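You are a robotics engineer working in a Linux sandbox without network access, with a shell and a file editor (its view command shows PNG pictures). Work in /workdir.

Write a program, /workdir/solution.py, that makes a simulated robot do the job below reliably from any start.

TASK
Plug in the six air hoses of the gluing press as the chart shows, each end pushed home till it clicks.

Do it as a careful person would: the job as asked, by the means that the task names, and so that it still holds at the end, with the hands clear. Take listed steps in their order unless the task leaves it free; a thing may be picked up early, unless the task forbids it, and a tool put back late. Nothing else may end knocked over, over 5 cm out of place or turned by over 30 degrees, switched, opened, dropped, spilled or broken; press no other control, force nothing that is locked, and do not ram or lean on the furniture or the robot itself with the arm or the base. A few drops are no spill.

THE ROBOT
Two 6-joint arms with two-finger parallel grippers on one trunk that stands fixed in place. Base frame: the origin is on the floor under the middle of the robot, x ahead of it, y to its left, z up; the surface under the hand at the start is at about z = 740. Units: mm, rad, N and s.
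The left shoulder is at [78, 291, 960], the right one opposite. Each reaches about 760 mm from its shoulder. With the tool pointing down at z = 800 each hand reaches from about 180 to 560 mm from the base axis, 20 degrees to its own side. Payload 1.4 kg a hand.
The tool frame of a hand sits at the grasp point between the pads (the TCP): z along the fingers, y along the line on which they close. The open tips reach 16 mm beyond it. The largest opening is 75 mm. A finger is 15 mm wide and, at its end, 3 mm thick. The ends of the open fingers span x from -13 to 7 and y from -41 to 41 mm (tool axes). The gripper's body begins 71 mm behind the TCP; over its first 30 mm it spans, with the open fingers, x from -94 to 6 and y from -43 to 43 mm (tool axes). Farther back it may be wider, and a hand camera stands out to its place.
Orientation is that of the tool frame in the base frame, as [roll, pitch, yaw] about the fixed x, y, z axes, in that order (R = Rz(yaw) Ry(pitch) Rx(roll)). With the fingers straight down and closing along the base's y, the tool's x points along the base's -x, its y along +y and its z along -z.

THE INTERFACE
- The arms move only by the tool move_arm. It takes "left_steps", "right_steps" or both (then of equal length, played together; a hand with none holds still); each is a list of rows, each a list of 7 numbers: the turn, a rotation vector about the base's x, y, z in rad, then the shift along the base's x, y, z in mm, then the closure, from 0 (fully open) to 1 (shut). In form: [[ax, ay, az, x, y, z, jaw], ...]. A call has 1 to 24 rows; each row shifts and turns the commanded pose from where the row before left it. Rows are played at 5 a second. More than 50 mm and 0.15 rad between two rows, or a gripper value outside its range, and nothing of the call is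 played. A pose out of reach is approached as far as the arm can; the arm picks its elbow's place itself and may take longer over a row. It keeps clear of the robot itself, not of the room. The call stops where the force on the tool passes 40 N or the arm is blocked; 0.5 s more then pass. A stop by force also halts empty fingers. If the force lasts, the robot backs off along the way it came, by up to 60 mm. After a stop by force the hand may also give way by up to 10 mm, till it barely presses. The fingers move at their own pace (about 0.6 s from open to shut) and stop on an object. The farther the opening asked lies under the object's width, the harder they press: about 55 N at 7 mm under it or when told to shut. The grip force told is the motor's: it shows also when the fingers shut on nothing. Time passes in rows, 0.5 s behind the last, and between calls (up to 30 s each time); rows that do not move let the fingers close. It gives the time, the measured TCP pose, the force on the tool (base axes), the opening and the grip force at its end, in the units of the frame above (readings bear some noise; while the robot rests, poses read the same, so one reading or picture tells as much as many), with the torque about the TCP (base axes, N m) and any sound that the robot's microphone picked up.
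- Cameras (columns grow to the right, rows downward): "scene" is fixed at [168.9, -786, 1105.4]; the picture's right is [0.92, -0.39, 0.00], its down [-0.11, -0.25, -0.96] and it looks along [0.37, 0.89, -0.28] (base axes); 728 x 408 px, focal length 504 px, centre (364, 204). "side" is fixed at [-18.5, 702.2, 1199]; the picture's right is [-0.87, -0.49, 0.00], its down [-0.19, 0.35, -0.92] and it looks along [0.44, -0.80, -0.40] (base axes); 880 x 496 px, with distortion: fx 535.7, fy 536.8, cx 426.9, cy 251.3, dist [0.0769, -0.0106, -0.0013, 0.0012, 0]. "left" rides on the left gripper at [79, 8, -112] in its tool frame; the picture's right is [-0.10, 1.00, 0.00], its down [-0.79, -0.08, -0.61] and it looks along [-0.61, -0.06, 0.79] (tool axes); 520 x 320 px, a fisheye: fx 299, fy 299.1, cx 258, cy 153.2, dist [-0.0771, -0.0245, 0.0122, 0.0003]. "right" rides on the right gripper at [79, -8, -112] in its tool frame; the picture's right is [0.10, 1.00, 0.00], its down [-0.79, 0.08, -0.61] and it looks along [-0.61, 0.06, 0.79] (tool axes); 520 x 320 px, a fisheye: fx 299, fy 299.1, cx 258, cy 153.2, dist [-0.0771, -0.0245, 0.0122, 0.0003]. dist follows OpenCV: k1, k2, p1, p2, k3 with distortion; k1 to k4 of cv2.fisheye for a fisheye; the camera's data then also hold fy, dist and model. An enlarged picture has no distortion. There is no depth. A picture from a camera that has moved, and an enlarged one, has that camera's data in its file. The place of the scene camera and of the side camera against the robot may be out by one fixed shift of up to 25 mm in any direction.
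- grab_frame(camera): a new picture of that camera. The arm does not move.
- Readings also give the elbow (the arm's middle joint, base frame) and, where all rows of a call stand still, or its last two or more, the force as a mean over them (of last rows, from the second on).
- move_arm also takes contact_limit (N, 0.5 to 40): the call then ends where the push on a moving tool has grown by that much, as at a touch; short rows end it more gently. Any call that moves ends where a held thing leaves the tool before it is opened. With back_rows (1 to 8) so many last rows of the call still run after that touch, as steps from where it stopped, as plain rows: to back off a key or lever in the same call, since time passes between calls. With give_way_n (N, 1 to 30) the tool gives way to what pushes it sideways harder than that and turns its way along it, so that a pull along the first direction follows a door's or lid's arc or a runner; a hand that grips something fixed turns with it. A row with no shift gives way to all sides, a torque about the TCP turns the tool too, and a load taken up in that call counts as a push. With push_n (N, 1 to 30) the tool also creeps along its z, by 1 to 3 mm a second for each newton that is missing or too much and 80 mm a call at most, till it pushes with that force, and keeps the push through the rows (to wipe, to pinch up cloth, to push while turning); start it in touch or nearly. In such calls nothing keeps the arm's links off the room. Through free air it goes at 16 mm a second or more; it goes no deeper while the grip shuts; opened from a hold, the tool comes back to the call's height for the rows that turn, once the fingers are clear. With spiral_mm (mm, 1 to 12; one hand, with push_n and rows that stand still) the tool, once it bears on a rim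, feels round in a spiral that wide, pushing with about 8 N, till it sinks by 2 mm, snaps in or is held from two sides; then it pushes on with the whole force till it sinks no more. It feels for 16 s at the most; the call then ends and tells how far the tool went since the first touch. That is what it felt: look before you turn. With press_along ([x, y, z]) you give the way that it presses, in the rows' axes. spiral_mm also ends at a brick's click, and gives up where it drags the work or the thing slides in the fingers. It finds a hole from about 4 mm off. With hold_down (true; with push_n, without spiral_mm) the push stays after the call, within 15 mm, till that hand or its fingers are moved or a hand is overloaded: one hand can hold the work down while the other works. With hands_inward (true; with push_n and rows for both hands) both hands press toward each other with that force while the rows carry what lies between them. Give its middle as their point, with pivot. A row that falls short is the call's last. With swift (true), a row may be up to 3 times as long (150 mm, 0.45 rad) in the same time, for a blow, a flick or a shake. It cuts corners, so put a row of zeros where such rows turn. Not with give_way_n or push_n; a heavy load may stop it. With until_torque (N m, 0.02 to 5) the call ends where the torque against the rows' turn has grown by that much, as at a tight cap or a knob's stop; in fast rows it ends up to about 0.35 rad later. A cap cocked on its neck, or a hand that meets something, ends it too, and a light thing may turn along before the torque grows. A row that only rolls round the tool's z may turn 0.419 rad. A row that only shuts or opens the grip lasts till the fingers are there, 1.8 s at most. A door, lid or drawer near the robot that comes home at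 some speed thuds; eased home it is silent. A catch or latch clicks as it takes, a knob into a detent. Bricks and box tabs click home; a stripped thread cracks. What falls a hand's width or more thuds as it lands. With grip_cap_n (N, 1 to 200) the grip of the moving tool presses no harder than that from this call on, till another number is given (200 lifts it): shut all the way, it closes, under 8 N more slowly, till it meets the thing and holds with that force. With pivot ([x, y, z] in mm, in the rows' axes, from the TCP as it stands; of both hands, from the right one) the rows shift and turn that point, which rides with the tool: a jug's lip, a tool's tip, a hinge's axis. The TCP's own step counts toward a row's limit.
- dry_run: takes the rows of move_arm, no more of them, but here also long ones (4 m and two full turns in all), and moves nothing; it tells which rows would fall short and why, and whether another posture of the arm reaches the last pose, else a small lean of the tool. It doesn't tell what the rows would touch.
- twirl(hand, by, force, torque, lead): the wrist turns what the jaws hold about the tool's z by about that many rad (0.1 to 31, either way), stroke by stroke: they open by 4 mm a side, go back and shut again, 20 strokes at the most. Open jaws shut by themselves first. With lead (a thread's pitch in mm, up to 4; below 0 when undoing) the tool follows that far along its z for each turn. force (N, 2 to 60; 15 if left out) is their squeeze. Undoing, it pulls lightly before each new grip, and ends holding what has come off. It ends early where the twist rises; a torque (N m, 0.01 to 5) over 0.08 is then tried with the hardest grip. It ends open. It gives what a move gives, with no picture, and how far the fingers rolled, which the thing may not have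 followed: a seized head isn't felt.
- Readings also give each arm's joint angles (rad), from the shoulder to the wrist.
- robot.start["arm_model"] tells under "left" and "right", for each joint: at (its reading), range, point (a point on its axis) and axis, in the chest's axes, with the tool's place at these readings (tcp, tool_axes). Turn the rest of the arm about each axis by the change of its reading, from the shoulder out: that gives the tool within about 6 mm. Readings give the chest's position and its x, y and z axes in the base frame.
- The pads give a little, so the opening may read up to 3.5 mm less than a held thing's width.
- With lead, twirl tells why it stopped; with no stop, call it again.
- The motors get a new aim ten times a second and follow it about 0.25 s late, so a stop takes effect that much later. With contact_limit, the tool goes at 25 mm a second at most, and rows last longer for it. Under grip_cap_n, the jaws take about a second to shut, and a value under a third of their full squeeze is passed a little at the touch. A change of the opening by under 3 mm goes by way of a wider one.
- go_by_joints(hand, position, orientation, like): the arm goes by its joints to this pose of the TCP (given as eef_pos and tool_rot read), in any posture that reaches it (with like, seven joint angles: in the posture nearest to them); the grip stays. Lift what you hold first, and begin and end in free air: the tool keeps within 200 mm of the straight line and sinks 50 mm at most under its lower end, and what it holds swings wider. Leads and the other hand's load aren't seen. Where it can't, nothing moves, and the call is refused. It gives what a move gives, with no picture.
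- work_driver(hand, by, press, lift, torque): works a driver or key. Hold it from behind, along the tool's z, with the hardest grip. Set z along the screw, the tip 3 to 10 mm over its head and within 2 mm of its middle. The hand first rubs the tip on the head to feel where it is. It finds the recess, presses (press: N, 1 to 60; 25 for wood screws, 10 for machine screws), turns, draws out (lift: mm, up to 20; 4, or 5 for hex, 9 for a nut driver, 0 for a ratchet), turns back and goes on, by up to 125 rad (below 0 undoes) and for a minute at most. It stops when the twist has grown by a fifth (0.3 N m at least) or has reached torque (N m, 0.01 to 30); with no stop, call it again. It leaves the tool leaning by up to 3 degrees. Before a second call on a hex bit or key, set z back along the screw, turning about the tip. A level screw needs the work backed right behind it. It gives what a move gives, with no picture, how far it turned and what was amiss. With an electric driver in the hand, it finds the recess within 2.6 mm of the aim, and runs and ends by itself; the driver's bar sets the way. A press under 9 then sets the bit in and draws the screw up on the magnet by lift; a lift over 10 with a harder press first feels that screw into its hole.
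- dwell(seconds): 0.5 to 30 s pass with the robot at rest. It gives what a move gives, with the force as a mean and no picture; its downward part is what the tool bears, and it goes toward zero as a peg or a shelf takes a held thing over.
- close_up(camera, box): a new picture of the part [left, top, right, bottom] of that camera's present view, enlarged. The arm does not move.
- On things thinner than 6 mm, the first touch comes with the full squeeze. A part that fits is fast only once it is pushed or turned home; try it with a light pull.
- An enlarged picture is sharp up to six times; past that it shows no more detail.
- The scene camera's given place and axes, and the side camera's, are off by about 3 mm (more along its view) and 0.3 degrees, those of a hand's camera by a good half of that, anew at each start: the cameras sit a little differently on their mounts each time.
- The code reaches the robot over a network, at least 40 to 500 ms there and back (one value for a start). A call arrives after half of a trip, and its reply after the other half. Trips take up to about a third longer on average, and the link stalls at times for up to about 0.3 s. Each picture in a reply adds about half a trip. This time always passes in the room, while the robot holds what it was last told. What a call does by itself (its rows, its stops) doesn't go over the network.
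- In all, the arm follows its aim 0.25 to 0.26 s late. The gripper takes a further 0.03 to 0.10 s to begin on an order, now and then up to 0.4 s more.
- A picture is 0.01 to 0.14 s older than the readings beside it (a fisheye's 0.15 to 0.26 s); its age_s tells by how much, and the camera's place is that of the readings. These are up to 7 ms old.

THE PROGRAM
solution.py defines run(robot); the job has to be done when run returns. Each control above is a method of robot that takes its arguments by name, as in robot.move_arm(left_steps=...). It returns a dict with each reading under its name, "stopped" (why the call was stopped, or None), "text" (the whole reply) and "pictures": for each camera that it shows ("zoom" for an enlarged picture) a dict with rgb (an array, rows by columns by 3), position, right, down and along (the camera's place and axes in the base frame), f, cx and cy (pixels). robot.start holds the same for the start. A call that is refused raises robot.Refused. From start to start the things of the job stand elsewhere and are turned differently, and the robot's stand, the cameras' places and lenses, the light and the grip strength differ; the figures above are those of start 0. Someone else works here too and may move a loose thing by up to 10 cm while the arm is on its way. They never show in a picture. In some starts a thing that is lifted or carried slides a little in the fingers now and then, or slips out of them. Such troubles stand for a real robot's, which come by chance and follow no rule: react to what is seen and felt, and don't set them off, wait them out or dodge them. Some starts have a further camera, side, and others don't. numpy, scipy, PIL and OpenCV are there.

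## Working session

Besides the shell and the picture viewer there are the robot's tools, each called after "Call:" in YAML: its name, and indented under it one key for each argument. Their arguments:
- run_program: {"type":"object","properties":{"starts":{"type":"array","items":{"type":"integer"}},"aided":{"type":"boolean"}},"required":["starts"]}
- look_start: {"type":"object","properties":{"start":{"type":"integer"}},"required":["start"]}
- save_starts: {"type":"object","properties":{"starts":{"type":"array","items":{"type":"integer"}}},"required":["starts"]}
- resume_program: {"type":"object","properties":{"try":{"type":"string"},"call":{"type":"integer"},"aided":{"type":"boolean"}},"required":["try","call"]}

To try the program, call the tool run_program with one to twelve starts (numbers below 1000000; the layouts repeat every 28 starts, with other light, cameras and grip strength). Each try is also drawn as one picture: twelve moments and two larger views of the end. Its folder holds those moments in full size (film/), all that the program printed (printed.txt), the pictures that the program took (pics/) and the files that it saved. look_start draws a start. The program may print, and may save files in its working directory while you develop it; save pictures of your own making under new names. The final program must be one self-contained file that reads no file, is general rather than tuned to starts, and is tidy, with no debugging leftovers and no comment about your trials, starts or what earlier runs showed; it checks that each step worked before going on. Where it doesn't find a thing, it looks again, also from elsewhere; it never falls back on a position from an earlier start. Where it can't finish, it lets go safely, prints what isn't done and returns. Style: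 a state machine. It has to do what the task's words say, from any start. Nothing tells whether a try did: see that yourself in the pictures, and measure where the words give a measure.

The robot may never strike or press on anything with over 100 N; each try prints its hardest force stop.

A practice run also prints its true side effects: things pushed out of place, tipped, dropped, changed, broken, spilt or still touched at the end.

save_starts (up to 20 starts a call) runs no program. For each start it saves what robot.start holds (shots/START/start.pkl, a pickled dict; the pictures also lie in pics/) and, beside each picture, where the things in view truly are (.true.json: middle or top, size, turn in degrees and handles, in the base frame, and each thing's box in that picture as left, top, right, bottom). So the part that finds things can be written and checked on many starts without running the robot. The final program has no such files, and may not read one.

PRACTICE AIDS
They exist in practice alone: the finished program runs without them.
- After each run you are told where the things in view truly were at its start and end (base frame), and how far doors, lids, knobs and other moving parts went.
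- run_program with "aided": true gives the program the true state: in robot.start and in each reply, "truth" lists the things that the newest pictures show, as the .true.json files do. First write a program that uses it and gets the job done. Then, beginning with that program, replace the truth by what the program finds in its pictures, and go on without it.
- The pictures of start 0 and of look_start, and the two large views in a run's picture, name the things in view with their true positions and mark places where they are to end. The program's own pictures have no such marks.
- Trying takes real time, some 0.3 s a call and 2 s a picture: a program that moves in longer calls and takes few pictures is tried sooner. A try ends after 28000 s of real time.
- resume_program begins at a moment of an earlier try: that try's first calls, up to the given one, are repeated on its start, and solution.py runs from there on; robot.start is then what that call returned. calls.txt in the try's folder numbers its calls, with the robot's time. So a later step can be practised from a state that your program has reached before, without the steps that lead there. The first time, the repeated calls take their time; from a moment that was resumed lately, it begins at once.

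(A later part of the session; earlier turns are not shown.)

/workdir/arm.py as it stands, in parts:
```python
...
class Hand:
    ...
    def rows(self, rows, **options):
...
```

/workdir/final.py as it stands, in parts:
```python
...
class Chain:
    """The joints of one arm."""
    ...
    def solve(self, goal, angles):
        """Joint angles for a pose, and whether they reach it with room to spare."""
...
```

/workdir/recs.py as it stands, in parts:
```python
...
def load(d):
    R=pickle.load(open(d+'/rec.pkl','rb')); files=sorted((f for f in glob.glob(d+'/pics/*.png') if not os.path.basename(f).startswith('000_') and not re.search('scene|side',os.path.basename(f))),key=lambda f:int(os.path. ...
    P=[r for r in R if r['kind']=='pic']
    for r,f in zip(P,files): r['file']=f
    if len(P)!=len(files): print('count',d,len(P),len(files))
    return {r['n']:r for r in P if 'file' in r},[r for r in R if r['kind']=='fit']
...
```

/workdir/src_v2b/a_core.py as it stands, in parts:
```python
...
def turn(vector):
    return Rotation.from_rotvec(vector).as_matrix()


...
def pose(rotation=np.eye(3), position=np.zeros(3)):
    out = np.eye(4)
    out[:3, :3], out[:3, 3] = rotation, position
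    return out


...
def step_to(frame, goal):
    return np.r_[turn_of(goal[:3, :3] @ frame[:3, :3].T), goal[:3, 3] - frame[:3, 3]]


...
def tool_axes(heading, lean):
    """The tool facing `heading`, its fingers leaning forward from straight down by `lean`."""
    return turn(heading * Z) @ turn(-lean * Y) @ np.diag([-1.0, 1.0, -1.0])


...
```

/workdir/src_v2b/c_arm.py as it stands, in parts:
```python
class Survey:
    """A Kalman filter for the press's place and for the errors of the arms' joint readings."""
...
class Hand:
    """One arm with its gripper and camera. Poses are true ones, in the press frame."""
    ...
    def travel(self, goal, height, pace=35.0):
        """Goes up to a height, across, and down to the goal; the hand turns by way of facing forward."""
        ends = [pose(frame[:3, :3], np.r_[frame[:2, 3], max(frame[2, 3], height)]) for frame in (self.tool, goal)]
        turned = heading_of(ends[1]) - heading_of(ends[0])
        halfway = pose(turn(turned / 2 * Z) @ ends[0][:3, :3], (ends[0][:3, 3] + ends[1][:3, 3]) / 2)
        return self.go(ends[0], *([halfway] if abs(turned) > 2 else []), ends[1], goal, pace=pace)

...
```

```bash
cd /workdir; cat > src/x_dry.py <<'E'

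import pickle
def run(robot):
    s=Survey(); H={n:Hand(robot,n,s) for n in('left','right')}; out=[]; log=open('log.txt','w')
    H['right'].travel(pose(tool_axes(0,.2),[-250,-400,220]),150)
    h=H['left']; h.travel(pose(tool_axes(0,.1),[-170,100,185]),150)
    P=pose(position=[536,-10,740])
    def dry(h,goals,tag):
        at=h.told; rows=[]
        for g in goals:
            g=P@g; rows.append([*map(float,step_to(at,g)),0.7]); at=g
        try: r=robot.dry_run(**{h.name+'_steps':rows})
        except robot.Refused as e: r=dict(text='REFUSED '+str(e))
        out.append((tag,h.name,goals,{k:v for k,v in r.items() if k!='pictures'})); print(tag,repr(r['text'])[:700],file=log,flush=True)
        if len(out)==1: print(r,file=log)
    for lean in (40,20,0,-10):
        for head in (-90,-45,0,45):
            for y in (-160,-60,10,100,200,300):
                for z in (16,150):
                    R=tool_axes(np.radians(head),np.radians(lean))
                    dry(h,[pose(R,[x,y,z]) for x in np.arange(-120,-351,-10)],('grid',lean,head,y,z))
    def T(x,y,z,tilt,head): return pose(turn(-np.radians(tilt)*Y)@tool_axes(np.radians(head),0),[x,y,z])
    for x,y in ((-290,380),(-290,300),(-290,200),(-290,100),(-240,300),(-240,100),(-290,0)):
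        for h0 in (0,-45,-90,-135,-180,45):
            dry(h,[T(x,y,100,-10,h0),T(x,y,16,-10,h0),T(x,y,190,0,(h0-90)/2),T(x,y,330,35,-90),T(x+40,y,490,70,-90),T(-115,0,490,70,-90),T(-115,0,400,45,-90),T(-115,0,300,20,-90),T(-225,-10,190,0,-80),T(-280,-65,110,-10,-50),T(-290,-160,15,-10,-35),T(-290,-160,100,-10,-35)],('lift',x,y,h0))
    pickle.dump(out,open('dry.pkl','wb'))
E
cat src/a_core.py src/b_plug.py src/c_arm.py src/x_dry.py > solution.py; python3 -c "import solution"
```

```text
(no output)
```

Call:
run_program:
  starts: [23]

```text
start 23: the program ran to its end; ended at 87 s after 236 calls; force stops 0; side effects: none; picture: runs/015_start23/film.png
truly, at the start (base frame, mm): yellow air hose middle [274.0, 159.0, 744.0]; yellow hose plug middle [390.0, 226.0, 747.0], turned -71.0 degrees; yellow hose plug middle [401.0, 172.0, 747.0], turned -70.0 degrees; blue air hose middle [339.0, 146.0, 747.0]; blue hose plug middle [470.0, 170.0, 747.0], turned -97.0 degrees; blue hose plug middle [459.0, 116.0, 747.0], turned -98.0 degrees; green air hose middle [345.0, 111.0, 743.0]; green hose plug middle [464.0, 59.0, 747.0], turned -124.0 degrees; green hose plug middle [434.0, 14.0, 747.0], turned -123.0 degrees; black air hose middle [300.0, -65.0, 743.0]; black hose plug middle [427.0, -37.0, 747.0], turned -90.0 degrees; black hose plug middle [428.0, -91.0, 747.0], turned -90.0 degrees; red air hose middle [277.0, -244.0, 745.0]; red hose plug middle [385.0, -169.0, 747.0], turned -65.0 degrees; red hose plug middle [402.0, -219.0, 747.0], turned -65.0 degrees; white air hose middle [337.0, -274.0, 743.0]
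truly, at the end (base frame, mm): yellow air hose middle [274.0, 159.0, 744.0]; yellow hose plug middle [390.0, 226.0, 747.0], turned -71.0 degrees; yellow hose plug middle [401.0, 172.0, 747.0], turned -70.0 degrees; blue air hose middle [339.0, 146.0, 747.0]; blue hose plug middle [470.0, 170.0, 747.0], turned -97.0 degrees; blue hose plug middle [459.0, 116.0, 747.0], turned -98.0 degrees; green air hose middle [345.0, 111.0, 743.0]; green hose plug middle [464.0, 59.0, 747.0], turned -124.0 degrees; green hose plug middle [434.0, 14.0, 747.0], turned -123.0 degrees; black air hose middle [300.0, -65.0, 743.0]; black hose plug middle [427.0, -37.0, 747.0], turned -90.0 degrees; black hose plug middle [428.0, -91.0, 747.0], turned -90.0 degrees; red air hose middle [277.0, -244.0, 745.0]; red hose plug middle [385.0, -169.0, 747.0], turned -65.0 degrees; red hose plug middle [402.0, -219.0, 747.0], turned -65.0 degrees; white air hose middle [337.0, -274.0, 743.0]
```

```bash
cd /workdir; head -5 runs/015_start23/log.txt | cut -c1-900; grep lift runs/015_start23/log.txt | cut -c1-420 | head -8
```

```text
('grid', 40, -90, -160, 16) "left hand would fall short: row 21, 22, 23, 24 (row 21: the arm would meet the robot's body; short by 10.0 mm and 0.0 rad; no clear posture reaches the last pose from here)"
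{'stopped': None, 'text': "left hand would fall short: row 21, 22, 23, 24 (row 21: the arm would meet the robot's body; short by 10.0 mm and 0.0 rad; no clear posture reaches the last pose from here)", 'left hand would fall short': "row 21, 22, 23, 24 (row 21: the arm would meet the robot's body; short by 10.0 mm and 0.0 rad; no clear posture reaches the last pose from here)", 'pictures': {}}
('grid', 40, -90, -160, 150) 'every row is in reach'
('grid', 40, -90, -60, 16) "left hand would fall short: row 21, 22, 23, 24 (row 21: the arm would meet the robot's body; short by 10.0 mm and 0.0 rad; no clear posture reaches the last pose from here)"
('grid', 40, -90, -60, 150) 'every row is in reach'
('lift', -290, 380, 0) 'left hand would fall short: row 8, 9, 11, 12 (row 8: joint 4 at its end (1 is at the shoulder); short by 99.0 mm and 0.454 rad; no clear posture reaches the last pose from here; it does with the tool turned by [-0.14, -0.209, 0.017] rad about the base axes)'
('lift', -290, 380, -45) 'left hand would fall short: row 8, 9, 11, 12 (row 8: joint 4 at its end (1 is at the shoulder); short by 99.0 mm and 0.454 rad; no clear posture reaches the last pose from here; it does with the tool turned by [-0.14, -0.209, 0.017] rad about the base axes)'
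('lift', -290, 380, -90) 'left hand would fall short: row 8, 9, 11, 12 (row 8: joint 4 at its end (1 is at the shoulder); short by 99.0 mm and 0.454 rad; no clear posture reaches the last pose from here; it does with the tool turned by [-0.14, -0.209, 0.017] rad about the base axes)'
('lift', -290, 380, -135) 'left hand would fall short: row 1, 2, 3, 4, 8, 9, 11, 12 (row 1: joint 6 at its end (1 is at the shoulder); short by 42.0 mm and 0.297 rad; no clear posture reaches the last pose from here; it does with the tool turned by [-0.14, -0.209, 0.017] rad about the base axes)'
('lift', -290, 380, -180) 'left hand would fall short: row 1, 2, 3, 4, 8, 9, 11, 12 (row 1: joint 6 at its end (1 is at the shoulder); short by 97.0 mm and 0.942 rad; no clear posture reaches the last pose from here; it does with the tool turned by [-0.14, -0.209, 0.017] rad about the base axes)'
('lift', -290, 380, 45) 'left hand would fall short: row 8, 9, 11, 12 (row 8: joint 4 at its end (1 is at the shoulder); short by 87.0 mm and 0.401 rad; no clear posture reaches the last pose from here; it does with the tool turned by [-0.14, -0.209, 0.017] rad about the base axes)'
('lift', -290, 300, 0) 'left hand would fall short: row 8, 9, 11, 12 (row 8: joint 4 at its end (1 is at the shoulder); short by 99.0 mm and 0.454 rad; no clear posture reaches the last pose from here; it does with the tool turned by [-0.14, -0.209, 0.017] rad about the base axes)'
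('lift', -290, 300, -45) 'left hand would fall short: row 8, 9, 11, 12 (row 8: joint 4 at its end (1 is at the shoulder); short by 88.0 mm and 0.401 rad; no clear posture reaches the last pose from here; it does with the tool turned by [-0.14, -0.209, 0.017] rad about the base axes)'
```

```bash
cd /workdir; cat > t_dry.py <<'E'
import pickle,re,numpy as np,sys
from final import *
out=pickle.load(open(sys.argv[1]+'/dry.pkl','rb'))
tab={}
for tag,n,goals,r in out:
    m=re.search(r'short: row ([\d, ]+) \(row \d+: ([^;]*);',r['text'])
    rows=[int(v) for v in m[1].split(',')] if m else []; why=m[2] if m else ''
    why='B' if 'body' in why else 'j'+why.split()[1] if 'joint' in why else why[:6]
    if tag[0]=='grid': tab.setdefault(tag[1:3]+tag[4:],[]).append('%5d%-3s'%(goals[rows[0]-1][0,3] if rows else -999,why))
    else: print(tag[1:],rows,why,end=' | ')
print()
print('lean head z   y=-160,-60,10,100,200,300')
for k,v in tab.items(): print('%4d %4d %4d'%k,' '.join(v).replace('-999','   .'))
E
python3 t_dry.py runs/015_start23
```

```text
(-290, 380, 0) [8, 9, 11, 12] j4 | (-290, 380, -45) [8, 9, 11, 12] j4 | (-290, 380, -90) [8, 9, 11, 12] j4 | (-290, 380, -135) [1, 2, 3, 4, 8, 9, 11, 12] j6 | (-290, 380, -180) [1, 2, 3, 4, 8, 9, 11, 12] j6 | (-290, 380, 45) [8, 9, 11, 12] j4 | (-290, 300, 0) [8, 9, 11, 12] j4 | (-290, 300, -45) [8, 9, 11, 12] j4 | (-290, 300, -90) [8, 9, 11, 12] j4 | (-290, 300, -135) [1, 2, 8, 9, 11, 12] j6 | (-290, 300, -180) [1, 2, 3, 8, 9, 11, 12] j6 | (-290, 300, 45) [8, 9, 11, 12] j4 | (-290, 200, 0) [8, 9, 11, 12] j4 | (-290, 200, -45) [8, 9, 11, 12] j4 | (-290, 200, -90) [8, 9, 11, 12] j4 | (-290, 200, -135) [2, 3, 8, 9, 11, 12] B | (-290, 200, -180) [1, 2, 3, 8, 9, 11, 12] j6 | (-290, 200, 45) [8, 9, 11, 12] j4 | (-290, 100, 0) [8, 9, 11, 12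] j4 | (-290, 100, -45) [8, 9, 11, 12] j4 | (-290, 100, -90) [8, 9, 11, 12] j4 | (-290, 100, -135) [2, 3, 8, 9, 11, 12] B | (-290, 100, -180) [1, 2, 3, 8, 9, 11, 12] j6 | (-290, 100, 45) [8, 9, 11, 12] j4 | (-240, 300, 0) [8, 9, 11, 12] j4 | (-240, 300, -45) [8, 9, 11, 12] j4 | (-240, 300, -90) [8, 9, 11, 12] j4 | (-240, 300, -135) [1, 2, 8, 9, 11, 12] j6 | (-240, 300, -180) [1, 2, 3, 8, 9, 11, 12] j6 | (-240, 300, 45) [8, 9, 11, 12] j4 | (-240, 100, 0) [8, 9, 11, 12] j4 | (-240, 100, -45) [8, 9, 11, 12] j4 | (-240, 100, -90) [8, 9, 11, 12] j4 | (-240, 100, -135) [8, 9, 11, 12] j4 | (-240, 100, -180) [1, 2, 3, 8, 9, 11, 12] j6 | (-240, 100, 45) [8, 9, 11, 12] j4 | (-290, 0, 0) [8, 9, 11, 12] j4 | (-290, 0, -45) [8, 9, 11, 12] j4 | (-290, 0, -90) [8, 9, 11, 12] j4 | (-290, 0, -135) [2, 3, 8, 9, 11, 12] B | (-290, 0, -180) [2, 3, 8, 9, 11, 12] j6 | (-290, 0, 45) [8, 9, 11, 12] j4 | 
lean head z   y=-160,-60,10,100,200,300
  40  -90   16  -320B    -320B    -320B    -320B    -320B    -320B  
  40  -90  150     .        .        .        .        .     -340j6 
  40  -45   16  -270B    -270B    -270B    -270B    -270B    -270B  
  40  -45  150     .        .        .        .     -310B       .   
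  40    0   16  -230B    -230B    -230B    -230B    -230B    -230B  
  40    0  150  -120the ar     .        .        .        .     -270B  
  40   45   16  -120j4   -260j6   -260B    -260B    -260B    -260B  
  40   45  150  -120j4   -120j4   -290j6   -320j6      .     -350B  
  20  -90   16  -120the ar  -320B    -320B    -320B    -320B    -320B  
  20  -90  150  -120the ar     .        .        .        .     -350B  
  20  -45   16  -120the ar  -280B    -280B    -280B    -280B    -280B  
  20  -45  150  -120the ar     .        .        .     -320B       .   
  20    0   16  -120the ar  -240B    -240B    -240B    -240B    -240B  
  20    0  150  -120j4      .        .        .        .     -280B  
  20   45   16  -120j4   -270B    -270B    -270B    -270B    -270B  
  20   45  150  -120j4   -120j4      .        .        .        .   
   0  -90   16  -120the ar  -120the ar  -320B    -320B    -320B    -320B  
   0  -90  150  -120j4   -120j4      .        .        .     -350B  
   0  -45   16  -120the ar  -120the ar  -330B    -330B    -330B    -330B  
   0  -45  150  -120j4   -120j4   -120j4      .        .        .   
   0    0   16  -120the ar  -120the ar     .        .     -350B    -340B  
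   0    0  150  -120j4   -120j4      .        .        .     -330B  
   0   45   16  -120j4   -330B    -330B    -330B    -330B    -330B  
   0   45  150  -120j4   -120j4      .        .        .        .   
 -10  -90   16  -120j4   -120j4   -320B    -320B    -320B    -320B  
 -10  -90  150  -120j4   -120j4   -120j4      .        .        .   
 -10  -45   16  -120j4   -120j4   -120j4   -340B    -340B    -340B  
 -10  -45  150  -120j4   -120j4   -120j4      .        .        .   
 -10    0   16  -120j4   -120j4      .        .        .        .   
 -10    0  150  -120j4   -120j4   -120j4      .        .     -350B  
 -10   45   16  -120j4   -340B    -340B    -340B    -340B    -340B  
 -10   45  150  -120j4   -120j4      .        .        .        .   
```

```bash
cd /workdir; cat > t_path.py <<'E'
import pickle,re,numpy as np,sys
from final import *
np.set_printoptions(precision=2,suppress=True,linewidth=200)
d=pickle.load(open('shots/23/start.pkl','rb'))
ch=Chain(d['arm_model']['left'],np.array(d['chest position']))
P=pose(position=[536,-10,740])
out=pickle.load(open('runs/015_start23/dry.pkl','rb'))
from collections import Counter
C=Counter()
for tag,n,goals,r in out:
    m=re.search(r'short: row ([\d, ]+) \(row \d+: ([^;]*);',r['text'])
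    rows=[int(v) for v in m[1].split(',')] if m else []; why=m[2] if m else ''
    if 'body' in why: continue
    for k,g in list(enumerate(goals))[::3 if tag[0]=='grid' else 1]:
        ok=ch.solve(P@g,Chain.READY)[1]; C[ok,k+1 not in rows]+=1
        if ok and k+1 in rows: print(tag,k,why)
print(C)
def T(x,y,z,tilt,head): return pose(turn(-np.radians(tilt)*Y)@tool_axes(np.radians(head),0),[x,y,z])
for head in (-90,-45,0):
  print('heading',head,'tilt ranges; columns (x,y)')
  cols=((-115,50),(-115,0),(-115,-40),(-170,0),(-225,-10),(-280,-65),(-290,-120),(-290,-160),(-290,100),(-290,300),(-250,300),(-200,300))
  print('    ',' '.join('%10s'%('%d,%d'%c) for c in cols))
  for z in (15,100,200,300,400,450,490,530):
    row=[]
    for x,y in cols:
        ok=[t for t in range(-20,101,5) if ch.solve(P@T(x,y,z,t,head),Chain.READY)[1]]
        row.append('%4d..%4d'%(min(ok),max(ok)) if ok else '     -    ')
    print('%4d'%z,' '.join(row))
E
python3 t_path.py
```

```text
('grid', 20, -90, -160, 16) 21 the arm can't take that pose from this posture
('grid', 20, -45, -160, 16) 18 the arm can't take that pose from this posture
('grid', 20, -45, -160, 16) 21 the arm can't take that pose from this posture
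('grid', 20, 0, -160, 16) 12 the arm can't take that pose from this posture
('grid', 20, 0, -160, 16) 15 the arm can't take that pose from this posture
('grid', 20, 0, -160, 16) 18 the arm can't take that pose from this posture
('grid', 20, 0, -160, 16) 21 the arm can't take that pose from this posture
('grid', 20, 45, -160, 16) 15 joint 4 at its end (1 is at the shoulder)
('grid', 0, -90, -160, 16) 21 the arm can't take that pose from this posture
('grid', 0, -90, -60, 16) 21 the arm can't take that pose from this posture
('grid', 0, -45, -160, 16) 21 the arm can't take that pose from this posture
('grid', 0, -45, -60, 16) 21 the arm can't take that pose from this posture
('grid', 0, 45, -160, 16) 21 joint 4 at its end (1 is at the shoulder)
('grid', -10, -90, -60, 16) 21 joint 4 at its end (1 is at the shoulder)
('grid', -10, 45, -160, 16) 9 joint 4 at its end (1 is at the shoulder)
('grid', -10, 45, -160, 16) 12 joint 4 at its end (1 is at the shoulder)
('grid', -10, 45, -160, 16) 15 joint 4 at its end (1 is at the shoulder)
('grid', -10, 45, -160, 16) 18 joint 4 at its end (1 is at the shoulder)
('grid', -10, 45, -160, 16) 21 joint 4 at its end (1 is at the shoulder)
('lift', -290, 380, 0) 8 joint 4 at its end (1 is at the shoulder)
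('lift', -290, 380, -45) 8 joint 4 at its end (1 is at the shoulder)
('lift', -290, 380, -90) 8 joint 4 at its end (1 is at the shoulder)
('lift', -290, 380, -135) 3 joint 6 at its end (1 is at the shoulder)
('lift', -290, 380, -135) 8 joint 6 at its end (1 is at the shoulder)
('lift', -290, 380, -180) 3 joint 6 at its end (1 is at the shoulder)
('lift', -290, 380, -180) 8 joint 6 at its end (1 is at the shoulder)
('lift', -290, 380, 45) 8 joint 4 at its end (1 is at the shoulder)
('lift', -290, 300, 0) 8 joint 4 at its end (1 is at the shoulder)
('lift', -290, 300, -45) 8 joint 4 at its end (1 is at the shoulder)
('lift', -290, 300, -90) 8 joint 4 at its end (1 is at the shoulder)
('lift', -290, 300, -135) 8 joint 6 at its end (1 is at the shoulder)
('lift', -290, 300, -180) 8 joint 6 at its end (1 is at the shoulder)
('lift', -290, 300, 45) 8 joint 4 at its end (1 is at the shoulder)
('lift', -290, 200, 0) 8 joint 4 at its end (1 is at the shoulder)
('lift', -290, 200, -45) 8 joint 4 at its end (1 is at the shoulder)
('lift', -290, 200, -90) 8 joint 4 at its end (1 is at the shoulder)
('lift', -290, 200, -180) 2 joint 6 at its end (1 is at the shoulder)
('lift', -290, 200, -180) 8 joint 6 at its end (1 is at the shoulder)
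('lift', -290, 200, 45) 8 joint 4 at its end (1 is at the shoulder)
('lift', -290, 100, 0) 8 joint 4 at its end (1 is at the shoulder)
('lift', -290, 100, -45) 8 joint 4 at its end (1 is at the shoulder)
('lift', -290, 100, -90) 8 joint 4 at its end (1 is at the shoulder)
('lift', -290, 100, -180) 2 joint 6 at its end (1 is at the shoulder)
('lift', -290, 100, -180) 8 joint 6 at its end (1 is at the shoulder)
('lift', -290, 100, 45) 8 joint 4 at its end (1 is at the shoulder)
('lift', -240, 300, 0) 8 joint 4 at its end (1 is at the shoulder)
('lift', -240, 300, -45) 8 joint 4 at its end (1 is at the shoulder)
('lift', -240, 300, -90) 8 joint 4 at its end (1 is at the shoulder)
('lift', -240, 300, -135) 8 joint 6 at its end (1 is at the shoulder)
('lift', -240, 300, -180) 8 joint 6 at its end (1 is at the shoulder)
('lift', -240, 300, 45) 8 joint 4 at its end (1 is at the shoulder)
('lift', -240, 100, 0) 8 joint 4 at its end (1 is at the shoulder)
('lift', -240, 100, -45) 8 joint 4 at its end (1 is at the shoulder)
('lift', -240, 100, -90) 8 joint 4 at its end (1 is at the shoulder)
('lift', -240, 100, -135) 8 joint 4 at its end (1 is at the shoulder)
('lift', -240, 100, -180) 2 joint 6 at its end (1 is at the shoulder)
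('lift', -240, 100, -180) 8 joint 6 at its end (1 is at the shoulder)
('lift', -240, 100, 45) 8 joint 4 at its end (1 is at the shoulder)
('lift', -290, 0, 0) 8 joint 4 at its end (1 is at the shoulder)
('lift', -290, 0, -45) 8 joint 4 at its end (1 is at the shoulder)
('lift', -290, 0, -90) 8 joint 4 at its end (1 is at the shoulder)
('lift', -290, 0, -180) 2 joint 6 at its end (1 is at the shoulder)
('lift', -290, 0, -180) 8 joint 6 at its end (1 is at the shoulder)
('lift', -290, 0, 45) 8 joint 4 at its end (1 is at the shoulder)
Counter({(True, True): 906, (False, False): 355, (True, False): 64, (False, True): 55})
heading -90 tilt ranges; columns (x,y)
        -115,50     -115,0   -115,-40     -170,0   -225,-10   -280,-65  -290,-120  -290,-160   -290,100   -290,300   -250,300   -200,300
  15  -15..  80   -5..  85    0..  90  -20..  85  -20..  85  -20..  85  -15..  85   10..  85  -20..  85  -20..  20  -20..  30  -20..  45
 100  -10..  85    0..  85    5..  90  -10..  85  -20..  85  -20..  85   -5..  85   20..  85  -20..  85  -20..  30  -20..  35  -20..  45
 200    5..  90   10..  90   20..  95    5..  90    0..  90    5..  85   25..  85   50..  85  -20..  85  -20..  65  -20..  60  -15..  65
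 300   20..  95   30.. 100   35.. 100   25..  95   25..  95   35..  85   60..  85   80..  85   10..  85   10..  80   10..  85    5..  85
 400   40.. 100   50.. 100   55.. 100   45.. 100   50..  95   70..  85   85..  85      -       50..  85   35.. 100   30.. 100   30.. 100
 450   50.. 100   60.. 100   65.. 100   60.. 100   60..  95   80..  85      -          -       65..  85   50.. 100   40.. 100   35.. 100
 490   60.. 100   65.. 100   75.. 100   65.. 100   70..  95   85..  85      -          -       75..  85   55.. 100   50.. 100   45.. 100
 530   70.. 100   75.. 100   80.. 100   75.. 100   75..  95      -          -          -       80..  85   65.. 100   55.. 100   50.. 100
heading -45 tilt ranges; columns (x,y)
        -115,50     -115,0   -115,-40     -170,0   -225,-10   -280,-65  -290,-120  -290,-160   -290,100   -290,300   -250,300   -200,300
  15  -10..  80    0..  85    5..  85  -15..  85  -20..  85  -20..  85  -10..  85   10..  85  -20..  85  -20..  25  -20..  35  -20..  50
 100   -5..  85    0..  90   10..  90  -10..  85  -20..  85  -20..  85   -5..  85   20..  85  -20..  85  -20..  35  -20..  45  -20..  50
 200   10..  90   15..  95   25..  95    5..  90    0..  90    5..  85   20..  85   45..  85  -20..  85  -20..  65  -20..  65  -15..  70
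 300   25.. 100   35.. 100   40.. 100   30..  95   25..  95   40..  85   60..  85   75..  85   10..  85   10..  80    5..  90    5..  90
 400   45.. 100   55.. 100   60.. 100   50.. 100   55.. 100   70..  85   85..  85      -       50..  85   35.. 100   30.. 100   30.. 100
 450   55.. 100   65.. 100   70.. 100   60.. 100   65.. 100   80..  95      -       95..  95   65..  95   45.. 100   40.. 100   40.. 100
 490   65.. 100   70.. 100   75.. 100   70.. 100   70.. 100   85..  95   95..  95   95..  95   75..  95   55.. 100   50.. 100   45.. 100
 530   75.. 100   80.. 100   85.. 100   75.. 100   80.. 100   95.. 100   95..  95      -       80..  95   65.. 100   60.. 100   55.. 100
heading 0 tilt ranges; columns (x,y)
        -115,50     -115,0   -115,-40     -170,0   -225,-10   -280,-65  -290,-120  -290,-160   -290,100   -290,300   -250,300   -200,300
  15  -15..  80   -5..  80    5..  85  -20..  80  -20..  85  -20..  85  -20..  85   -5..  85  -20..  80  -20..  25  -20..  35  -20..  50
 100   -5..  85    0..  85    5..  90  -10..  85  -20..  85  -20..  85  -10..  85    5..  85  -20..  85  -20..  40  -20..  45  -20..  55
 200    5..  90   10..  95   20..  95    5..  90   -5..  90    0..  85   10..  85   30..  85  -20..  90  -20..  60  -20..  70  -15..  70
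 300   25.. 100   30.. 100   35.. 100   25..  95   25..  95   30..  85   50..  85   65..  85   10..  90   10..  75    5..  85   10..  95
 400   45.. 100   50.. 100   60.. 100   50.. 100   50.. 100   70..  85   80..  85   85..  85   50..  95   35..  95   30.. 100   30.. 100
 450   55.. 100   60.. 100   70.. 100   60.. 100   60.. 100   80..  95   85..  85   95..  95   65..  95   45.. 100   45.. 100   40.. 100
 490   65.. 100   70.. 100   75.. 100   65.. 100   70.. 100   85..  95   95..  95   95..  95   75..  95   55.. 100   50.. 100   50.. 100
 530   70.. 100   75.. 100   80.. 100   75.. 100   75.. 100   95.. 100   95..  95   95.. 100   80.. 100   60.. 100   60.. 100   55.. 100
```

```bash
cd /workdir; for d in runs/014_*; do grep -A4 '^DRAW_CLEAR' $d/log.txt | grep -E '^   ' | grep -E ' (1[3-9]|[0-9]) \[' | sed -E 's/stopped in row ([0-9]+).*/STOP \1/; s/ +/ /g' | awk -v d=${d: -2} '{print d,$0}' | grep -E '[0-9]{3}\.[0-9]?\] at' | cut -c1-150; done | head -40
```

```text
58  355 484s r 16 [ 1.6 -54.2 -20.9 -14.3 1.1 471.4] at [-130.3 -227.3 520.5] F [1.1 0.1 1.1] gap 14.6 
58  428 607s l 16 [ -0.3 -53.8 30.1 104.1 1.6 468.5] at [-131.4 299.2 523.4] F [-1.3 0.4 -2.2] gap 14.5 
61  409 552s l 16 [ -1.8 -54.2 12. 14. 1.1 481.2] at [-130.9 274. 522.7] F [-0.6 0. -1.1] gap 14.3 
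63  318 469s r 16 [ 1.1 -54.4 -11.5 5.2 0.1 473.3] at [-129.1 -97.1 525. ] F [-0.8 -0.5 -1.7] gap 14.5 
63  434 653s l 16 [ 1.9 -54.7 -4.6 -6.7 -0. 476.7] at [-129.4 304.4 524. ] F [-1.2 0.5 -1.8] gap 14.6 
68  432 594s r 16 [ -2.9 -55.9 27.5 -36.1 -3.8 481.7] at [-123.6 -165.2 180.4] F [ 0.9 -0.9 -7. ] gap 14.6 STOP 6
68  434 600s r 13 [ 1.9 -46.7 0. -16.8 4.9 381.1] at [-128.4 -163. 207.5] F [ 1.5 -0.1 -3.5] gap 14.6 STOP 4
68  461 660s r 16 [ 3.4 -53.6 -23.3 19.1 -2. 477.8] at [-129.4 -181.7 523.6] F [-0.6 -1. -0.8] gap 12.9 
68  561 821s l 16 [ 0.5 -54.6 -2.3 -0.4 -1. 478.7] at [-129.3 373.7 522.8] F [ 1.3 -0.8 1.8] gap 14.6 
74  309 391s r 15 [ -0.5 -54.4 -1.4 29.5 5.8 468.4] at [-128.8 -165.4 169.2] F [ 3.4 -0.5 -4.8] gap 14.6 STOP 5
74  351 464s r 15 [ -1. -53.8 21.8 43. 8. 467.7] at [-129.6 -137.2 522.9] F [-0.1 0.8 0.7] gap 14.3 
74  674 840s l 17 [ -6.3 -55.2 36.3 46.7 -3.8 482.7] at [-130.4 340.7 525.4] F [-1.5 -0.7 -2. ] gap 14.4 
76  372 550s r 16 [ 0.7 -55.1 -4.5 -3. -5.1 479.7] at [-129.4 -132.4 523.8] F [1.5 0.4 0.9] gap 14.4 
76  457 694s l 17 [ 5.4 -54.4 -41.6 -51.8 -1.3 482.9] at [-129.1 299.8 524.7] F [-1.4 -0.3 -3.1] gap 14.5 
78  320 405s r 15 [ -1.3 -53.3 14. -40.2 0.1 472.1] at [-128.8 -109.3 522.4] F [ 0.7 -0.5 0.2] gap 14.2 
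78  417 550s l 16 [ 2.1 -55.5 -4. 46.6 2.5 479.2] at [-128.4 290.4 520.4] F [-0.9 0.3 -0.9] gap 14.8 
79  314 439s r 17 [ 7.6 -51.8 -42. 9.3 -5.5 480.3] at [-132.4 -150. 501.7] F [ 1. -1.6 -8.5] gap 14.4 
79  472 670s l 16 [ 2.7 -55.5 -17.9 49. 6.3 484.6] at [-130.8 221.8 523.4] F [0.7 0.4 1.7] gap 14.5 
```

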